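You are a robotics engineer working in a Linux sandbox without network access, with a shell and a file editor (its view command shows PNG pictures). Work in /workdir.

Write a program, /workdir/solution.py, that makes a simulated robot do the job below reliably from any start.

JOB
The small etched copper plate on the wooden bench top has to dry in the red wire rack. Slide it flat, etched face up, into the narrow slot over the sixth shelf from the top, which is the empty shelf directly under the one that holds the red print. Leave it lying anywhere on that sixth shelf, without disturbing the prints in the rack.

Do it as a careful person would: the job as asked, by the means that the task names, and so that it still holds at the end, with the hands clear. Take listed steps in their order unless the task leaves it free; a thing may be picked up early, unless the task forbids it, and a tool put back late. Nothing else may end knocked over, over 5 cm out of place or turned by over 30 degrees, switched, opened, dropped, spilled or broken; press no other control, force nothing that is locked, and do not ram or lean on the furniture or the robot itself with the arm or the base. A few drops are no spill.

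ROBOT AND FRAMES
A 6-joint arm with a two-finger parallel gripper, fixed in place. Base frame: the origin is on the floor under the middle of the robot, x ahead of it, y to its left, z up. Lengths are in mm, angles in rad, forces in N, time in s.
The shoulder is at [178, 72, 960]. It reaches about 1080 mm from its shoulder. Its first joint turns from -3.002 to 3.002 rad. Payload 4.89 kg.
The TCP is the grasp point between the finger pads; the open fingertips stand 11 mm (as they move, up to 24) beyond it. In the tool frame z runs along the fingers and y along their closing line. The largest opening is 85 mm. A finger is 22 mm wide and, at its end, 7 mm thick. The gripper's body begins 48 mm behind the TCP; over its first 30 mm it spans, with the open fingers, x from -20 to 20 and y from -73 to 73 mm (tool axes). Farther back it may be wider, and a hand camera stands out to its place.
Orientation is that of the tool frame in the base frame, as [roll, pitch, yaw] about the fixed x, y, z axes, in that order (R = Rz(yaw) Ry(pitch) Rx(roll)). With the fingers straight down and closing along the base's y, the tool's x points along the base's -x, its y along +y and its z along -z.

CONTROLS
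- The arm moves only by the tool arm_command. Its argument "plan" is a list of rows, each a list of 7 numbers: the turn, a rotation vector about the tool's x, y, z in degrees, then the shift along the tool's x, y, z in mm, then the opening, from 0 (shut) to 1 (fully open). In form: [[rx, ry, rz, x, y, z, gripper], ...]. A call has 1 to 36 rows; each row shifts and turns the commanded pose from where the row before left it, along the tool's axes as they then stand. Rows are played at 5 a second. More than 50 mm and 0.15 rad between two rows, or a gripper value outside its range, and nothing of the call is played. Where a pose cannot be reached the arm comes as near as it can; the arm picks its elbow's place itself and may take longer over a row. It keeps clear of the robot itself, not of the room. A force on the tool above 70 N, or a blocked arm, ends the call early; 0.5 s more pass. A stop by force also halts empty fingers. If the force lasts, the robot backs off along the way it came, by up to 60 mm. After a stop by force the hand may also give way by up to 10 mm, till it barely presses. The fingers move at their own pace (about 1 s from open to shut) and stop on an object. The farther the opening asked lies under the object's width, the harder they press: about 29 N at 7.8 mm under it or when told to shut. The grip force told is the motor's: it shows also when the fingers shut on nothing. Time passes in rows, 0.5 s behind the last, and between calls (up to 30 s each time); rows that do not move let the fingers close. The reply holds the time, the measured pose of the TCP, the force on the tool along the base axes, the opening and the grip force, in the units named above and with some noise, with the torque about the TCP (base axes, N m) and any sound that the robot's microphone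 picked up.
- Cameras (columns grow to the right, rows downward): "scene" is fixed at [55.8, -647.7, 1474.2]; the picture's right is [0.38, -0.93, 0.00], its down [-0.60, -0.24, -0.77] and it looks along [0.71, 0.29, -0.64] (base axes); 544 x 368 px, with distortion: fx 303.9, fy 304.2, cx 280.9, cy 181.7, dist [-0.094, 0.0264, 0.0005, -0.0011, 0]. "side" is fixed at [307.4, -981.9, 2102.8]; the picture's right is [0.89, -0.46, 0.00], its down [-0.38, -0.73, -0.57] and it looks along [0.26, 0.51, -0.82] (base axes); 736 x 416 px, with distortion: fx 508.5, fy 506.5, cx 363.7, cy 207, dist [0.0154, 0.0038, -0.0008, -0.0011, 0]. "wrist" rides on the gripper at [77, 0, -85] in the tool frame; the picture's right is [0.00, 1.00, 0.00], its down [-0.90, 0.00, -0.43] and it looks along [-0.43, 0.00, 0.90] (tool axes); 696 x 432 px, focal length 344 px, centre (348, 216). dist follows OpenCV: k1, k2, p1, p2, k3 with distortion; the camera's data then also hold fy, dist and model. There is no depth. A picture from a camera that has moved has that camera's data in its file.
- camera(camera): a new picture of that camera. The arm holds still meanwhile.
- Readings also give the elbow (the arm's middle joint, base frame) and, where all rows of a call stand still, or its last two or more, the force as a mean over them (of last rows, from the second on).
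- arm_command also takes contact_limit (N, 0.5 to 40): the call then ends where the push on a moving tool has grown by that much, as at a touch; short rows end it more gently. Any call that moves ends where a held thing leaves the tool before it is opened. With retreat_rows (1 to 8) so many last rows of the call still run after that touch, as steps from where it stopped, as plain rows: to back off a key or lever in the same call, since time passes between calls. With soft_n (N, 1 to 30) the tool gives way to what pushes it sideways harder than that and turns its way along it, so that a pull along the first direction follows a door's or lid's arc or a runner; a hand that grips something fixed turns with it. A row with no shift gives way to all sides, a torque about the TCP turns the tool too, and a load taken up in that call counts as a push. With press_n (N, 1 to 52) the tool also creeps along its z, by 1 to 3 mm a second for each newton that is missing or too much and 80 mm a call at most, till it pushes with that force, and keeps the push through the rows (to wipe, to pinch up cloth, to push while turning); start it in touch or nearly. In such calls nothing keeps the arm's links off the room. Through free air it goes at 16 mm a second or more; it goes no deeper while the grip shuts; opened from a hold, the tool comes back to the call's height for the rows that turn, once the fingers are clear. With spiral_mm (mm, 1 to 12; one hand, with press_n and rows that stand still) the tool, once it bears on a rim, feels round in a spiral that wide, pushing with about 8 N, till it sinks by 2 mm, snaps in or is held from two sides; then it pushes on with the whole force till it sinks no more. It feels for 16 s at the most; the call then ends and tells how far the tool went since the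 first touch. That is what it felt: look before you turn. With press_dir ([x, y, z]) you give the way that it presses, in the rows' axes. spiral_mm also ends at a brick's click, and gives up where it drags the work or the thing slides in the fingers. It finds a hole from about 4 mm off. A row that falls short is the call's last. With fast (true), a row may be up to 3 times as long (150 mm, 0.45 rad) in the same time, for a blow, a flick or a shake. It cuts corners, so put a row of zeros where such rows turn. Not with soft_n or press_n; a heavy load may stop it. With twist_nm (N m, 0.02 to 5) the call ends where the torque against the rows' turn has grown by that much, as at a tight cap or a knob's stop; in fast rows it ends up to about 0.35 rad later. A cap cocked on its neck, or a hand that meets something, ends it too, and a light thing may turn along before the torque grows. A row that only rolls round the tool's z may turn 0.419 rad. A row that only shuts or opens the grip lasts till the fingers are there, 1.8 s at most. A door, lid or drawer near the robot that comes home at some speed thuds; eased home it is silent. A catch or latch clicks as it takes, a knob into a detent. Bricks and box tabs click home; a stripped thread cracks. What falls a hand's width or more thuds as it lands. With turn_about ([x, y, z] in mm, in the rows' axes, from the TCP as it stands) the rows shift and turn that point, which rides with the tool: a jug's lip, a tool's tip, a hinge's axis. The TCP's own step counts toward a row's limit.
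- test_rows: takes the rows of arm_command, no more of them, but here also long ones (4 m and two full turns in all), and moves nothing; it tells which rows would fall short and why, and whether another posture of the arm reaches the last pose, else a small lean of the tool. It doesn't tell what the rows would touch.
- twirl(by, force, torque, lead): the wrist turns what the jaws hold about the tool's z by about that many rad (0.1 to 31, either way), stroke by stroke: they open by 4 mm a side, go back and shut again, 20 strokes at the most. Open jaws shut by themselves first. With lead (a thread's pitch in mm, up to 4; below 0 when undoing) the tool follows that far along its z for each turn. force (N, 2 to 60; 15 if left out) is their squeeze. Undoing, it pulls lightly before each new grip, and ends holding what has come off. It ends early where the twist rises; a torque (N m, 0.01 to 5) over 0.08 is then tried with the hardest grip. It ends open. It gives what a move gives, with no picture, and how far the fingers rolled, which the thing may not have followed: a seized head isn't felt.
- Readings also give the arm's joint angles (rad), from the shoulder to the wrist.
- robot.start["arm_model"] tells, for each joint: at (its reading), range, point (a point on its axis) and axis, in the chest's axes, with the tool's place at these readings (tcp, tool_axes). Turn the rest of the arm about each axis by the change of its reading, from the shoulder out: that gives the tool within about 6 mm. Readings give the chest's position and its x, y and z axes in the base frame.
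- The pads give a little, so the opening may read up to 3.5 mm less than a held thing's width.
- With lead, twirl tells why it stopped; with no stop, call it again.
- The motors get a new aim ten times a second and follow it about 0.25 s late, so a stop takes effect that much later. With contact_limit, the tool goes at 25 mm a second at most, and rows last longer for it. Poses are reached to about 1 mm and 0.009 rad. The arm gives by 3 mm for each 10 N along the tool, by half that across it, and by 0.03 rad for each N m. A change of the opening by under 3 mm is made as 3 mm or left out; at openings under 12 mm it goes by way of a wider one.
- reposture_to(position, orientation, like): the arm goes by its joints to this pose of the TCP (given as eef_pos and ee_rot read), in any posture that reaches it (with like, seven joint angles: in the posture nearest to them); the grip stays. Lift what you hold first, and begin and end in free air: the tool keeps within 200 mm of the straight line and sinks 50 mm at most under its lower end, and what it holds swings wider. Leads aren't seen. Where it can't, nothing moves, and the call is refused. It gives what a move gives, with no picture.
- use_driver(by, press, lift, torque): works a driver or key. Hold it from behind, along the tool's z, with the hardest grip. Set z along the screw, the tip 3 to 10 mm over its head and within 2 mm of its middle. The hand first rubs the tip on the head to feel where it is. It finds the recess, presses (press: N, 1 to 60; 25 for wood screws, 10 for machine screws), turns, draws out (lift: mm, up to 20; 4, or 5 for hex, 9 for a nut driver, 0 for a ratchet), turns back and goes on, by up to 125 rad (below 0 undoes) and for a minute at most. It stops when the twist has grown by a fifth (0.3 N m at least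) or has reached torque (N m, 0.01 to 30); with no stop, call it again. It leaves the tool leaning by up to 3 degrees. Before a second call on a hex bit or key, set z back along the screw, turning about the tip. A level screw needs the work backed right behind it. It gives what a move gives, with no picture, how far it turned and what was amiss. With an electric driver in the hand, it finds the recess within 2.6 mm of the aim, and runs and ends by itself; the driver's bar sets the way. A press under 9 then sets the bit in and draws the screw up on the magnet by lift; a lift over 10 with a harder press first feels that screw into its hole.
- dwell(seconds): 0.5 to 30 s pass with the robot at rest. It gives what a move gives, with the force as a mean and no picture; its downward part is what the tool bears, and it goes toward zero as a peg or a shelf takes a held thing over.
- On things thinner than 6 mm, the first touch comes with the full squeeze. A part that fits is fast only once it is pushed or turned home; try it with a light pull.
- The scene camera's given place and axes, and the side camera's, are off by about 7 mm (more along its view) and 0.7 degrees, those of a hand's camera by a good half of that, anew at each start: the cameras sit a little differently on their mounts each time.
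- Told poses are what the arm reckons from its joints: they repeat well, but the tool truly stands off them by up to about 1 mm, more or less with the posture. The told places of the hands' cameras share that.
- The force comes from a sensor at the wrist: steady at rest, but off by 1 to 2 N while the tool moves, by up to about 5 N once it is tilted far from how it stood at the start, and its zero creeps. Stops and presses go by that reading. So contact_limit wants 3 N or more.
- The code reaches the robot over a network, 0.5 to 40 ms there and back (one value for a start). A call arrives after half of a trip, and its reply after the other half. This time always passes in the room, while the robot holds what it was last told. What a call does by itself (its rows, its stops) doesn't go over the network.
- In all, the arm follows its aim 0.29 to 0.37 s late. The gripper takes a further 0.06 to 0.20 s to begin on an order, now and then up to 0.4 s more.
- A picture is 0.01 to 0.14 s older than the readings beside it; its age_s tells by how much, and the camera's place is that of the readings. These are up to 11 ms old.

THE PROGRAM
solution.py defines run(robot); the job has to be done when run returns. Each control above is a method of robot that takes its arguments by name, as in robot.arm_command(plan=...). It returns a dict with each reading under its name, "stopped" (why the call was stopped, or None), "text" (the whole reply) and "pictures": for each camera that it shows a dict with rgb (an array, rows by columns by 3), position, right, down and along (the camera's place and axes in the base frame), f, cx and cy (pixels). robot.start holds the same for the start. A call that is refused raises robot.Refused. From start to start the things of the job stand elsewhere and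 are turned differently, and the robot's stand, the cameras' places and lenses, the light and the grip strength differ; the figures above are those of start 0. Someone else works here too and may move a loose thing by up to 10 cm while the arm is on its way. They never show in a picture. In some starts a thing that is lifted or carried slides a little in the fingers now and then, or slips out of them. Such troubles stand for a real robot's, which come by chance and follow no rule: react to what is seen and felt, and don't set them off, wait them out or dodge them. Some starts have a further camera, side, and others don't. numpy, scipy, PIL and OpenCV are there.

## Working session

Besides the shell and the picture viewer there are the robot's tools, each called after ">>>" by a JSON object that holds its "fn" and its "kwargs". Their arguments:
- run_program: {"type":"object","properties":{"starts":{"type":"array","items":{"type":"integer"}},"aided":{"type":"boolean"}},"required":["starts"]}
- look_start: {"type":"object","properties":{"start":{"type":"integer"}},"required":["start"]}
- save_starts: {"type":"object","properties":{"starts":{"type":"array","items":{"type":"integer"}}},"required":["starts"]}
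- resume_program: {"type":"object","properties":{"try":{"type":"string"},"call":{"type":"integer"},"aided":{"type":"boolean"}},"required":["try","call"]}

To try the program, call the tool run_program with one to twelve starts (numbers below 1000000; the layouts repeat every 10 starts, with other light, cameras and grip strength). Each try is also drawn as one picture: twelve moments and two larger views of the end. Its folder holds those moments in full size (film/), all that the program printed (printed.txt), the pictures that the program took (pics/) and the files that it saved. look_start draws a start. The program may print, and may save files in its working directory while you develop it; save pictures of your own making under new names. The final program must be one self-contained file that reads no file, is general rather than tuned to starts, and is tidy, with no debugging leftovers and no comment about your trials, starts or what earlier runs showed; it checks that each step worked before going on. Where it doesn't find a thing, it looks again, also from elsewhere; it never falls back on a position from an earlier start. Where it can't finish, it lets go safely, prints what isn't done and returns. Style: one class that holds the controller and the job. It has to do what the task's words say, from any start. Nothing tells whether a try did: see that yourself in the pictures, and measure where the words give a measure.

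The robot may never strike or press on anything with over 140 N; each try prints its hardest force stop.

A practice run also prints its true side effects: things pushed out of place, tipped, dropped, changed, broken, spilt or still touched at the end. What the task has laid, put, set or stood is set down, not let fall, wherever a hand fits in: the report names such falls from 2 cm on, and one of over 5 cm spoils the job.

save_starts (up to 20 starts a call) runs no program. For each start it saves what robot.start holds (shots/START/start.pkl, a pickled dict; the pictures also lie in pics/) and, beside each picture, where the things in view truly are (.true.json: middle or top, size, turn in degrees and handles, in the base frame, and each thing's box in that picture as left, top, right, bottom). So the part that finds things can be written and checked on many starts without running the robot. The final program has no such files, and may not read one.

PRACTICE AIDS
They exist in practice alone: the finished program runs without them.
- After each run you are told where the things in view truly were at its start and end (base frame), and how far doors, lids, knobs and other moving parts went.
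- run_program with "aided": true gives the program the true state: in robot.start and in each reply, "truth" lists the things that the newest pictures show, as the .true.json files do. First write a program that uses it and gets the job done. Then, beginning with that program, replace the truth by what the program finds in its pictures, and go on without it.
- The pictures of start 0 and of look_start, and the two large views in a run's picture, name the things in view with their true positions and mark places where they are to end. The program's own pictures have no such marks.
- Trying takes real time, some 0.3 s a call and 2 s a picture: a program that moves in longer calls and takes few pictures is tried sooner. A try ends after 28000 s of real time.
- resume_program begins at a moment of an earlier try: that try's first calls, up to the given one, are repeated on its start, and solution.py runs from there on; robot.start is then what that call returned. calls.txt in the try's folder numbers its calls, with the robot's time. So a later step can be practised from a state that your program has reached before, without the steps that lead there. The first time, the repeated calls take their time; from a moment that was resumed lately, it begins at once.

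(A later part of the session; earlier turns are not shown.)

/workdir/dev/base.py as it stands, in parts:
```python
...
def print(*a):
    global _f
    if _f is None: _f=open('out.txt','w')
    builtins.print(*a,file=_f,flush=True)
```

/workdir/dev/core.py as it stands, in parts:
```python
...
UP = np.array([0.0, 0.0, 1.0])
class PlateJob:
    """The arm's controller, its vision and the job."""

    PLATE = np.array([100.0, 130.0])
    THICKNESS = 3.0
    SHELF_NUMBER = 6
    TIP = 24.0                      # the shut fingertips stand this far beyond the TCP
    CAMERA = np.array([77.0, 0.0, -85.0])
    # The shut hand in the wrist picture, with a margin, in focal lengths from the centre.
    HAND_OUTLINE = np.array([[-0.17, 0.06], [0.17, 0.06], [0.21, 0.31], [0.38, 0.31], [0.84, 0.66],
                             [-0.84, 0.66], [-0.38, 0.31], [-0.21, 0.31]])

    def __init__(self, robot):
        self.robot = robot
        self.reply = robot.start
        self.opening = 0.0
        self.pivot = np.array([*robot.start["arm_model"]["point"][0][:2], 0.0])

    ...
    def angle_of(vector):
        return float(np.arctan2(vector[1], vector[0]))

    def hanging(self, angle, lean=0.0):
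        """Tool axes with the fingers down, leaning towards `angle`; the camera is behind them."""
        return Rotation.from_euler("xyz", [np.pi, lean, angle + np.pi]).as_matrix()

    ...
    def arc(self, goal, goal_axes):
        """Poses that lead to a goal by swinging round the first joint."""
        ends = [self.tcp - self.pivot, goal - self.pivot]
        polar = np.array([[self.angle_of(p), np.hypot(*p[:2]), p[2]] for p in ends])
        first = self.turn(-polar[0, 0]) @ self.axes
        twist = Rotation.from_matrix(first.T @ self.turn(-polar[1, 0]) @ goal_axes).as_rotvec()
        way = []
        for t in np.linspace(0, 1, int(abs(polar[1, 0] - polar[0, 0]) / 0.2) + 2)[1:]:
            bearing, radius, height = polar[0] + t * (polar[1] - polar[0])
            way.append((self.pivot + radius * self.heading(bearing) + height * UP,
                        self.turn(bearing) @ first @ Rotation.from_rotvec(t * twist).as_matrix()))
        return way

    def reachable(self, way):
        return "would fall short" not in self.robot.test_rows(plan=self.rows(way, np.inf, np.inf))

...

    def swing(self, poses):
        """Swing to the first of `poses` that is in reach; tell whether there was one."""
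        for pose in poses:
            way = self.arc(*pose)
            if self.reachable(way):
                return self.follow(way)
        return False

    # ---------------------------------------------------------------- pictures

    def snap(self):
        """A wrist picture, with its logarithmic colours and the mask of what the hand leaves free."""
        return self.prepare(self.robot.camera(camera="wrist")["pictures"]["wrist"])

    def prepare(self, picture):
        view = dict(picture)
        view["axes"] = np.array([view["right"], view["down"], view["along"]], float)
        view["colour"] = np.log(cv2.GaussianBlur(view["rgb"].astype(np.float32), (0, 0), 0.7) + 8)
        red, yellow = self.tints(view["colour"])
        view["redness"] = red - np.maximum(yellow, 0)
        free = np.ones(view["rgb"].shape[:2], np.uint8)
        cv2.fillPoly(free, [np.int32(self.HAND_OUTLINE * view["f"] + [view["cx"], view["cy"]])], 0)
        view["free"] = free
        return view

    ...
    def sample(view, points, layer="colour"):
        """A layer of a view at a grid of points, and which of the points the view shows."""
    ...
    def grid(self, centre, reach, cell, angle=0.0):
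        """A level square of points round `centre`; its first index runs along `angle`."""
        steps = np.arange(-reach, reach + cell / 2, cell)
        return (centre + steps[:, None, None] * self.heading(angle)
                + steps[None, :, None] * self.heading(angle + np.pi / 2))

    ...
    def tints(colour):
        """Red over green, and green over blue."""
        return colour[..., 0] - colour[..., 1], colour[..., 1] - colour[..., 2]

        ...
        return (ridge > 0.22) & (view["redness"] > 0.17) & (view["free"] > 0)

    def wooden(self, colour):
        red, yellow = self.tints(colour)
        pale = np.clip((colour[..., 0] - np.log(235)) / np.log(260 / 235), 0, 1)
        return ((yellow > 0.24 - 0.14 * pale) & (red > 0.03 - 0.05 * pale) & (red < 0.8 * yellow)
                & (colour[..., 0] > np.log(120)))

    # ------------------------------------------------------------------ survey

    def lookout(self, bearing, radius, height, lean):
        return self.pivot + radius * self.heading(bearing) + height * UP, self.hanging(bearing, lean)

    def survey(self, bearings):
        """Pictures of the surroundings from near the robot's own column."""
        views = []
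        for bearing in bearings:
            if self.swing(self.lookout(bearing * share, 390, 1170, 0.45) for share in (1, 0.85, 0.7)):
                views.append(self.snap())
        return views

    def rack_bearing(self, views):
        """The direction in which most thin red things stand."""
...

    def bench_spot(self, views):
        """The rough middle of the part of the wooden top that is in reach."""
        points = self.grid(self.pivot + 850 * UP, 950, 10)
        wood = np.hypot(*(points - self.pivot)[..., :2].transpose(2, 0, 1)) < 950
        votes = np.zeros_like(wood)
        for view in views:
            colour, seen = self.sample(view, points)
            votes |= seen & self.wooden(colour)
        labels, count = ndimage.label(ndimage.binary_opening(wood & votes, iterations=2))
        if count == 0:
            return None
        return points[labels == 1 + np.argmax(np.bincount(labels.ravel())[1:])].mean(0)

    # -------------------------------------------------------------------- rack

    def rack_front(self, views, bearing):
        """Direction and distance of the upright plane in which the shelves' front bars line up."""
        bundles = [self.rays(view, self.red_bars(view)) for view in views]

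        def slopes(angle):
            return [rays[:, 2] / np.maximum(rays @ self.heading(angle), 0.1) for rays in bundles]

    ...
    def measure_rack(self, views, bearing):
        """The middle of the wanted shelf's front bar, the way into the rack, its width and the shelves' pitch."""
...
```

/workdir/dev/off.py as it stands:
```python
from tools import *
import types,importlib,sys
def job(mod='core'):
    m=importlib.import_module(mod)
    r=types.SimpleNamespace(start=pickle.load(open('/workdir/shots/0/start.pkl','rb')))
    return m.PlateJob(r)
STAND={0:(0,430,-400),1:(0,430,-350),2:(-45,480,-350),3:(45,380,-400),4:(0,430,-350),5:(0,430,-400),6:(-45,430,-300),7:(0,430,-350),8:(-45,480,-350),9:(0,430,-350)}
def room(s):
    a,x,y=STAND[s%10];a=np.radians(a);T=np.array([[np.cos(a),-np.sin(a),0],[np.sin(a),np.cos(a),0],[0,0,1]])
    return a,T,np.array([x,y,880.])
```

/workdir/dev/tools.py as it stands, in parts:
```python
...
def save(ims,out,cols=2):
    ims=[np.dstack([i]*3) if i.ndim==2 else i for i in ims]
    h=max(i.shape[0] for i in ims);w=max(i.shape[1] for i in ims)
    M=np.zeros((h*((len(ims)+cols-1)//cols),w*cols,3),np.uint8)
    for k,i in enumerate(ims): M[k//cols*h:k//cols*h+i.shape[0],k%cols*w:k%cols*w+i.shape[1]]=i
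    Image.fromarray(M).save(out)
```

View /workdir/pics/a2.png

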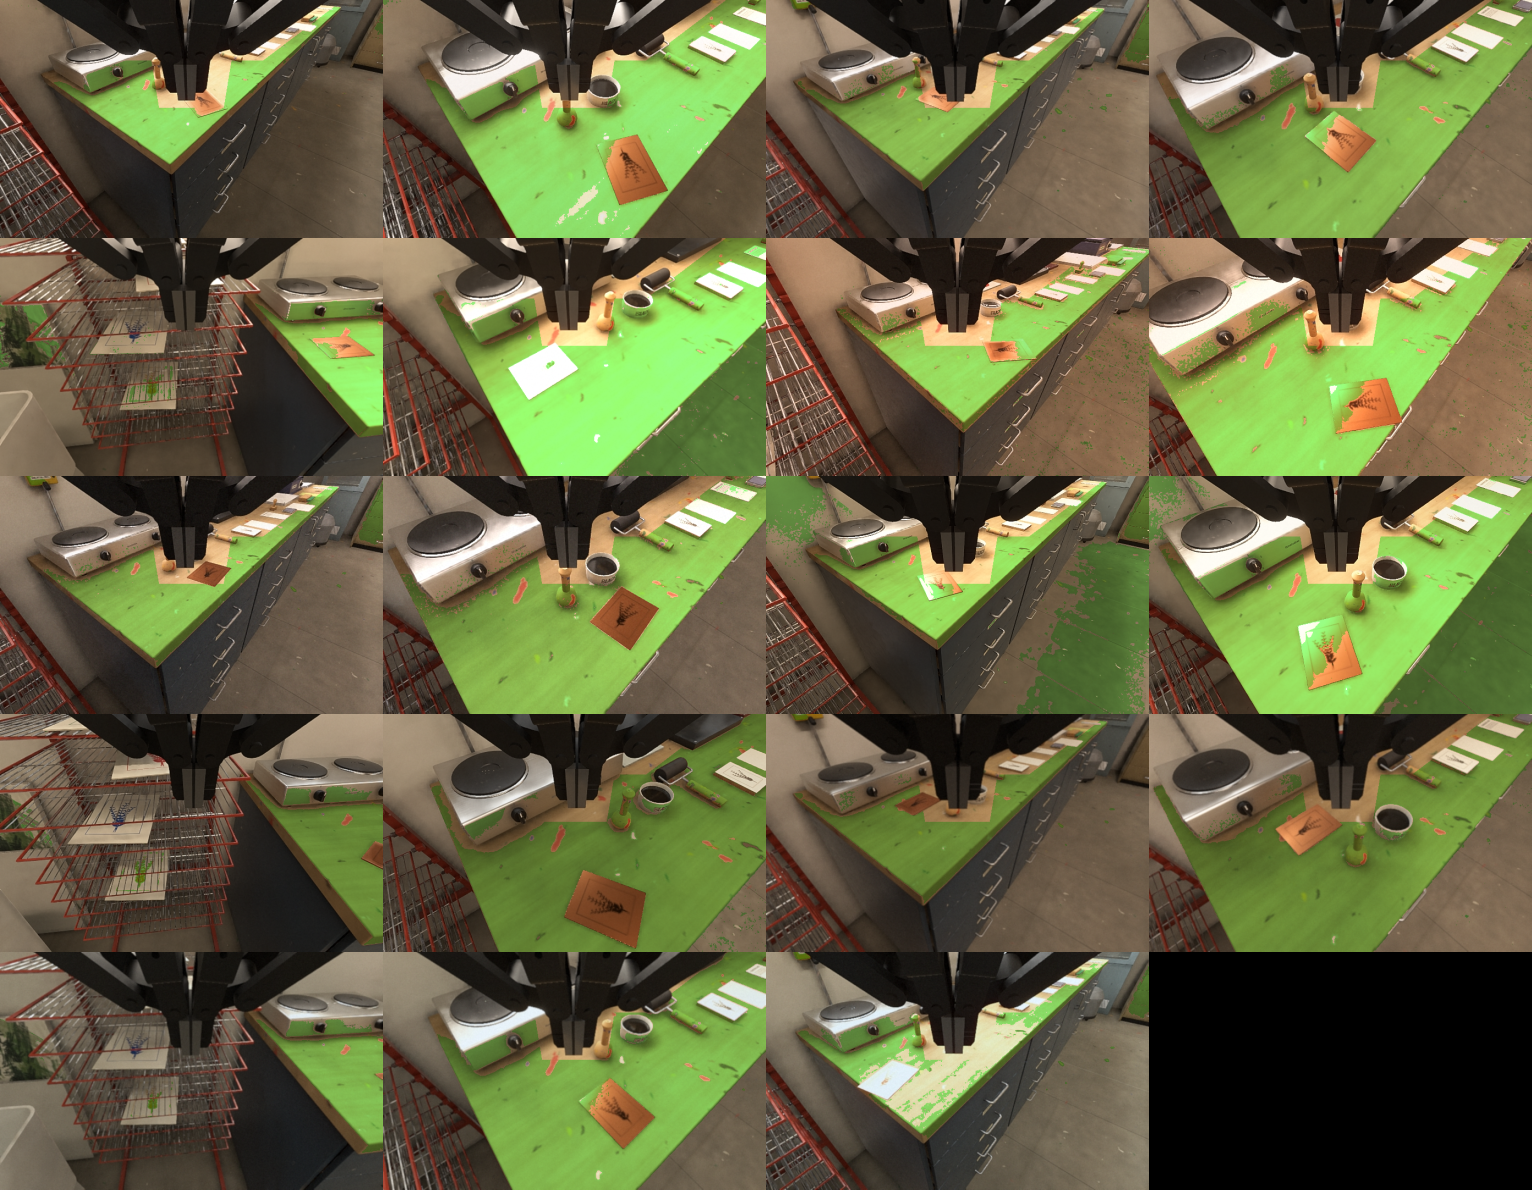

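```bash
cd /workdir; python3 - <<'E'
s=open('dev/core.py').read()
i=s.index('    def wooden'); k=s.index('    # ------------------------------------------------------------------ survey')
s=s[:i]+s[k:]
i=s.index('    def bench_spot'); k=s.index('    # -------------------------------------------------------------------- rack')
s=s[:i]+s[k:]
s+='''
    # ------------------------------------------------------------------- bench

    @staticmethod
    def shifted(image, cells, axis):
        """The image as read so many cells farther along an axis."""
        return ndimage.shift(image, -cells * np.eye(image.ndim)[axis], order=0)

    def corner_fit(self, views, centre, reach, cell, angle):
        """The best fit for the near left corner of a bright, yellowish top that lies level with `centre`."""
        points, run = self.grid(centre, reach, cell, angle), int(150 / cell)
        steps, counts, wood = 0, 0, 0
        for view in views:
            colour, seen = self.sample(view, points)
            light = ndimage.gaussian_filter(colour[..., :2].mean(-1), 0.7)
            seen = ndimage.binary_erosion(seen, iterations=2)
            steps += seen * np.tanh(3 * np.array(np.gradient(light)) * [[[1]], [[-1]]])
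            wood += seen * np.clip(self.tints(colour)[1] / 0.2, 0, 1)
            counts += seen
        steps = steps / np.maximum(counts, 1.5)
        front = self.shifted(ndimage.uniform_filter1d(steps[0], 2 * run, 1, mode="constant"), -run, 1)
        end = self.shifted(ndimage.uniform_filter1d(steps[1], 2 * run, 0, mode="constant"), run, 0)
        wood = ndimage.uniform_filter(wood, run) / np.maximum(ndimage.uniform_filter(counts * 1.0, run), 0.1)
        score = np.sqrt(front.clip(0) * end.clip(0)) * self.shifted(self.shifted(wood, run // 2, 0), -run // 2, 1)
        best = np.unravel_index(np.argmax(score), score.shape)
        return score[best], points[best], angle

    def outline_fit(self, views, centre, reach, cell, angle):
        """The best fit for the plate's outline, level with `centre` and with its short side along `angle`."""
        points, half = self.grid(centre, reach, cell, angle), np.round(self.PLATE / 2 / cell).astype(int)
        steps, counts, copper = 0, 0, 0
        for view in views:
            colour, seen = self.sample(view, points)
            slopes = np.gradient(cv2.GaussianBlur(colour, (0, 0), 0.7), cell, axis=(0, 1))
            slopes = np.linalg.norm(slopes, axis=-1)
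            steps += seen * np.tanh(15 * (slopes - slopes[::-1]).clip(0))
            counts += seen
            red = self.tints(colour)[0]
            copper = np.maximum(copper, seen * np.clip((red - np.median(red[seen] if seen.any() else 0)) / 0.15, 0, 1))
        steps = steps / np.maximum(counts, 1)
        sides = []
        for axis in (0, 1):
            line = ndimage.uniform_filter1d(steps[axis], 2 * half[1 - axis] - 3, 1 - axis, mode="constant")
            sides += [self.shifted(line, sign * half[axis], axis) for sign in (1, -1)]
        copper = ndimage.uniform_filter(copper, 2 * half - 3)
        score = np.prod(np.add(sides, 0.02), 0) ** 0.25 * np.clip(0.5 + 2 * copper, 0, 1)
        best = np.unravel_index(np.argmax(score), score.shape)
        return score[best], points[best], angle
'''
open('dev/core.py','w').write(s)
E
cat > dev/t_bench.py <<'E'
from off import *
import time
j=job(); UP=np.array([0,0,1.])
PL={0:(517,-641,64),1:(609,-605,96),2:(172,-854,-46),3:(789,-148,-173),4:(524,-688,-173),5:(566,-555,-118),6:(49,-747,-103),7:(708,-597,179),8:(10,-847,-133),9:(622,-414,-168)}
best=lambda it:max(it,key=lambda f:f[0])
np.set_printoptions(precision=1,suppress=True)
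for s in range(30,40):
    L=pickle.load(open(f'/workdir/runs/010_start{s}/log.pkl','rb')); a,T,c=room(s)
    t=time.time()
    r=j.measure_rack([j.prepare(d) for d in L['rack']],L['rb'])
    V=[j.prepare(d) for d in L['survey']]
    mid=(r.bar-500*r.left)*[1,1,0]
    f=best(j.corner_fit(V,mid+z*UP,600,6,r.angle) for z in (850,))
    print(s,'rough',round(f[0],2),T.T@f[1]-c,end=' | ')
    if 'bench' not in L: print(); continue
    V=[j.prepare(d) for d in L['bench']]
    mid=(T@c+200*r.inward-200*r.left)*[1,1,0]
    f=best(j.corner_fit(V,mid+z*UP,300,4,r.angle) for z in range(760,1000,10))
    f=best(j.corner_fit(V,mid+(f[1][2]+z)*UP,260,2,r.angle+k) for z in (-8,-4,0,4,8) for k in (-.02,-.01,0,.01,.02))
    print('fine',round(f[0],2),T.T@f[1]-c,round(np.degrees(f[2]-a),1),round(time.time()-t,1),end=' | ')
    mid=mid+(f[1][2]+3)*UP
    fs=[j.outline_fit(V,mid,300,2.5,k) for k in np.arange(0,np.pi,.06)]; p=best(fs)
    other=max([q[0] for q in fs if np.linalg.norm(q[1]-p[1])>30]+[0])
    p=best(j.outline_fit(V,p[1],80,1,p[2]+k) for k in np.arange(-.045,.05,.015))
    tr=PL[s%10]
    print('plate',round(p[0],2),round(other,2),p[1][:2]-tr[:2],round((np.degrees(p[2])-tr[2]+90)%180-90,1),round(time.time()-t,1))
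E
cd dev; python3 t_bench.py
```

```text
30 rough 0.56 [ 20.7  11.1 -30. ] | fine 0.42 [6. 4. 2.] 0.0 1.4 | plate 0.99 0.41 [3.1 7.6] 0.5 2.7
31 rough 0.45 [ -3.2  11.9 -30. ] | fine 0.29 [2. 2. 0.] 0.1 1.4 | plate 0.9 0.3 [-2.6  7.4] -0.6 2.7
32 rough 0.27 [477.6 -96.3 -30. ] | fine 0.46 [4. 2. 2.] -0.1 1.3 | plate 0.86 0.39 [ 2.4 -0.1] 0.1 2.5
33 rough 0.46 [ -1.3  -9.6 -30. ] | fine 0.28 [2. 2. 2.] -0.3 1.4 | plate 0.91 0.37 [-2.   0.7] -1.0 2.6
34 rough 0.56 [ -2.6   7.2 -30. ] | fine 0.33 [-0.  2.  2.] 0.6 1.4 | plate 0.96 0.35 [1.3 5.7] -0.1 2.7
35 rough 0.5 [ 22.9   7.9 -30. ] | fine 0.39 [0. 4. 0.] -0.1 1.4 | plate 0.9 0.37 [0.  3.1] -0.1 2.7
36 rough 0.32 [465. -92. -30.] | fine 0.15 [162.   -1.6  -2. ] -0.6 1.4 | plate 0.84 0.32 [-6.9  0.3] -0.5 2.6
37 rough 0.54 [ -6.8  -0.5 -30. ] | fine 0.21 [-3.9  6.   6. ] -0.5 1.4 | plate 0.68 0.32 [-9.3  4.6] -0.2 2.7
38 rough 0.29 [465.1 -87.3 -30. ] | fine 0.35 [ 0.  2. -4.] -0.2 1.2 | plate 0.97 0.37 [-0.9  2.2] 0.3 2.5
39 rough 0.49 [ -1.1  12.6 -30. ] | 
```

```bash
cd /workdir; cat > dev/t_view.py <<'E'
from off import *
j=job(); UP=np.array([0,0,1.])
ims=[]
for s in (36,37,31):
    L=pickle.load(open(f'/workdir/runs/010_start{s}/log.pkl','rb')); a,T,c=room(s)
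    for d in L['bench']:
        v=j.prepare(d); P=j.grid(T@(c+[200,-200,0]),300,1.5,a)
        im,seen=j.sample(v,P,'rgb'); im[~seen]//=3; ims.append(np.ascontiguousarray(im[::-1,::-1]))
        print(s,np.round(T.T@d['position']-c))
save(ims,'/workdir/pics/a2.png',4)
E
cd dev; python3 t_view.py
```

```text
36 [150.  49. 370.]
36 [ 76.   4. 299.]
36 [ 80. -86. 369.]
36 [191. -56. 350.]
37 [ 92.  25. 367.]
37 [ 15. -10. 300.]
37 [  8. -99. 369.]
37 [ 152. -110.  350.]
31 [ 97.  25. 368.]
31 [ 20.  -8. 299.]
31 [  15. -100.  369.]
31 [ 159. -109.  349.]
```

View /workdir/pics/a2.png

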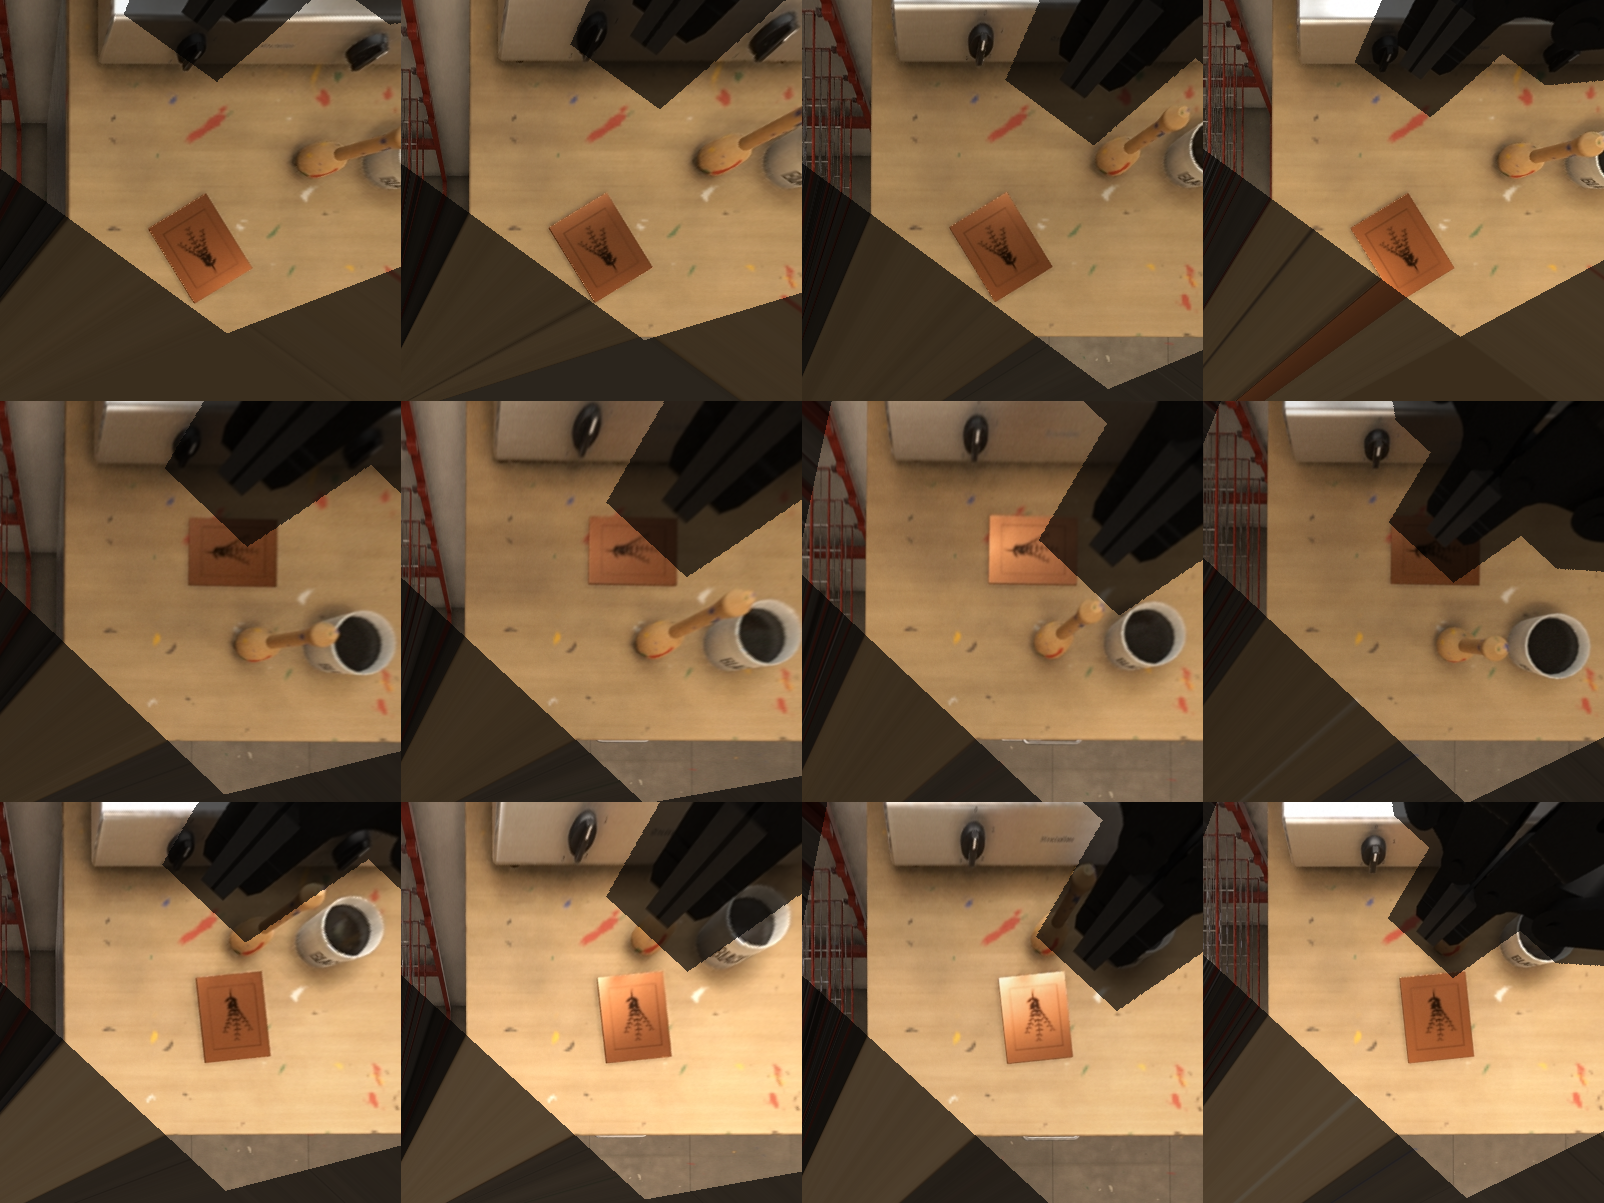

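```bash
cd /workdir; python3 - <<'E'
import pickle,sys
sys.path.insert(0,'dev')
from tools import *
A=[]
for s in range(20):
    d=pickle.load(open(f'shots/{s}/start.pkl','rb'))['pictures']['wrist']; A.append(d['rgb'].max(2)); print(round(d['f'],1),d['cx'],d['cy'],d['rgb'].shape,end='; ')
m=np.percentile(np.array(A),75,axis=0).astype(np.uint8); m=np.dstack([m]*3)
for x in np.arange(-1,1.01,.1):
    c=int(348+343.5*x); cv2.line(m,(c,0),(c,432),(0,255,255),1); cv2.putText(m,f'{x:.1f}',(c+1,12),0,.35,(255,0,0))
for y in np.arange(0,.7,.1):
    c=int(216+343.5*y); cv2.line(m,(0,c),(696,c),(0,255,255),1); cv2.putText(m,f'{y:.1f}',(1,c-2),0,.35,(255,0,0))
save([cv2.resize(m,None,fx=1.6,fy=1.6)],'pics/a2.png',1)
E
```

```text
343.5 348.0 216.0 (432, 696, 3); 343.5 348.0 216.0 (432, 696, 3); 343.5 348.0 216.0 (432, 696, 3); 343.5 348.0 216.0 (432, 696, 3); 343.5 348.0 216.0 (432, 696, 3); 343.5 348.0 216.0 (432, 696, 3); 343.5 348.0 216.0 (432, 696, 3); 343.5 348.0 216.0 (432, 696, 3); 343.5 348.0 216.0 (432, 696, 3); 343.5 348.0 216.0 (432, 696, 3); 343.5 348.0 216.0 (432, 696, 3); 343.5 348.0 216.0 (432, 696, 3); 343.5 348.0 216.0 (432, 696, 3); 343.5 348.0 216.0 (432, 696, 3); 343.5 348.0 216.0 (432, 696, 3); 343.5 348.0 216.0 (432, 696, 3); 343.5 348.0 216.0 (432, 696, 3); 343.5 348.0 216.0 (432, 696, 3); 343.5 348.0 216.0 (432, 696, 3); 343.5 348.0 216.0 (432, 696, 3); 
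```

View /workdir/pics/a2.png

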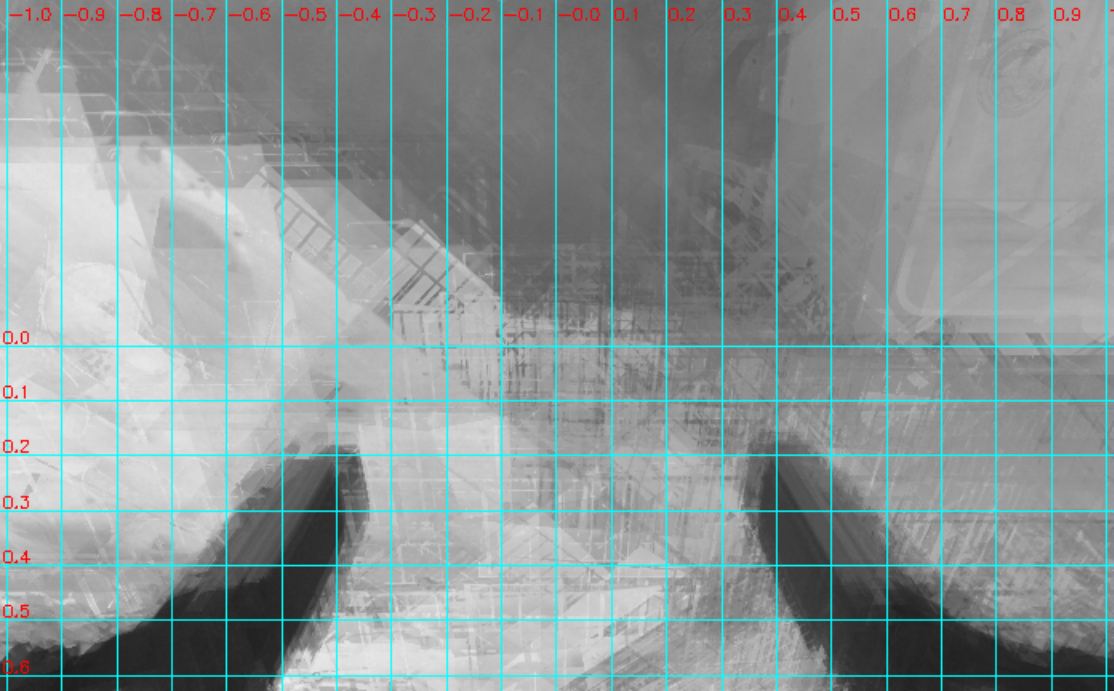

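```bash
cd /workdir; python3 - <<'E'
s=open('dev/core.py').read()
i=s.index('    # The shut hand in'); k=s.index('    def __init__')
s=s[:i]+'''    # An open finger in the wrist picture, with a margin, in focal lengths from the centre.
    FINGER_OUTLINE = np.array([[0.29, 0.11], [0.5, 0.11], [0.78, 0.43], [1.05, 0.5], [1.05, 0.66],
                               [0.45, 0.66], [0.29, 0.35]])

'''+s[k:]
s=s.replace('''        self.opening = 0.0
''','''        self.opening = 1.0
        self.rack = None
''')
s=s.replace('''        cv2.fillPoly(free, [np.int32(self.HAND_OUTLINE * view["f"] + [view["cx"], view["cy"]])], 0)''','''        cv2.fillPoly(free, [np.int32(self.FINGER_OUTLINE * [side, 1] * view["f"] + [view["cx"], view["cy"]])
                            for side in (1, -1)], 0)''')
s=s.replace('''    def swing(self, poses):
        """Swing to the first of `poses` that is in reach; tell whether there was one."""
        for pose in poses:
            way = self.arc(*pose)
            if self.reachable(way):
''','''    def clear_of_rack(self, way):
        if self.rack is None:
            return True
        hand = np.array([place - back * axes[:, 2] for place, axes in way for back in (0, 80, 160, 240)])
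        before = (self.rack.bar - hand) @ self.rack.inward
        beside = abs((self.rack.bar - hand) @ self.rack.left) - self.rack.width / 2
        return np.hypot(before.clip(0), beside.clip(0)).min() > 100

    def swing(self, poses):
        """Swing to the first of `poses` that is in reach; tell whether there was one."""
        for pose in poses:
            way = self.arc(*pose)
            if self.clear_of_rack(way) and self.reachable(way):
''')
s=s.replace('''int(abs(polar[1, 0] - polar[0, 0]) / 0.2) + 2)''','''int(abs(polar[1, 0] - polar[0, 0]) / 0.12) + 2)''')
s+='''
    @staticmethod
    def best(fits):
        return SimpleNamespace(**dict(zip(("score", "place", "angle"), max(fits, key=lambda fit: fit[0]))))

    def overhead(self, spot, angle, heights):
        """Poses that put the camera over `spot`, the most upright first."""
        for lean in (0.05, 0.25, 0.45, 0.65):
            for height in heights:
                axes = self.hanging(angle, lean)
                yield spot + height * UP - axes @ self.CAMERA, axes
'''
open('dev/core.py','w').write(s)
E
cat > dev/d2.py <<'E'

import pickle
def run(robot):
    j=PlateJob(robot); log={}; f=open('out.txt','w')
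    def P(*a): print(*a,file=f,flush=True)
    def keep(name,v):
        log.setdefault(name,[]).append({k:v[k] for k in ('rgb','position','right','down','along','f','cx','cy')})
        P(name,j.reply['time'],j.reply['eef_pos'],j.reply['ee_rot'],j.reply['joint angles'],j.reply['stopped']); pickle.dump(log,open('log.pkl','wb')); return v
    b0=j.angle_of(j.tcp-j.pivot)
    views=j.survey([-0.8,0,0.8] if b0<0 else [0.8,0,-0.8])
    for v in views: keep('survey',v)
    rb=log['rb']=j.rack_bearing(views); V=[]
    for z,lean in ((1130,1.13),(1235,1.13),(1330,1.33)):
        if j.swing(j.lookout(rb,r,z,lean) for r in (400,430)): V.append(keep('rack',j.snap()))
        else: P('rack view failed',z,j.reply['text'][:300])
    j.swing([j.lookout(rb,400,1130,.45)])
    r=j.rack=j.measure_rack(V,rb); P(r,j.debug)
    if j.swing(j.lookout(rb-d,rad,1130,.3) for d in (.85,.7) for rad in (450,520)): views.append(keep('rough',j.snap()))
    mid=(r.bar-500*r.left)*[1,1,0]
    c=j.best([j.corner_fit(views,mid+870*UP,600,6,r.angle)]); P(c); V=[]
    for u,v,h in ((-10,10,400),(0,160,370),(140,30,370),(80,110,320)):
        spot=c.place+u*r.inward-v*r.left
        if j.swing(j.overhead(spot,r.angle-np.pi/4,(h,h-40))): V.append(keep('bench',j.snap()))
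        else: P('bench view failed',u,v,j.reply['text'][:300])
    mid=c.place+200*r.inward-200*r.left
    c=j.best(j.corner_fit(V,mid+z*UP,300,4,r.angle) for z in range(-100,101,10))
    mid[2]=c.place[2]
    c=j.best(j.corner_fit(V,mid+z*UP,260,2,r.angle+k) for z in (-8,-4,0,4,8) for k in (-.02,-.01,0,.01,.02)); P(c)
    mid[2]=c.place[2]+3
    p=j.best(j.outline_fit(V,mid,300,2.5,k) for k in np.arange(0,np.pi,.06)); P(p)
    if p.score>.55 and j.swing((p.place+145*UP,j.hanging(j.angle_of(p.place-j.pivot),l)) for l in (0,.2,.4)): keep('hover',j.snap())
E
cat dev/core.py dev/d2.py > solution.py
```

```text
(no output)
```

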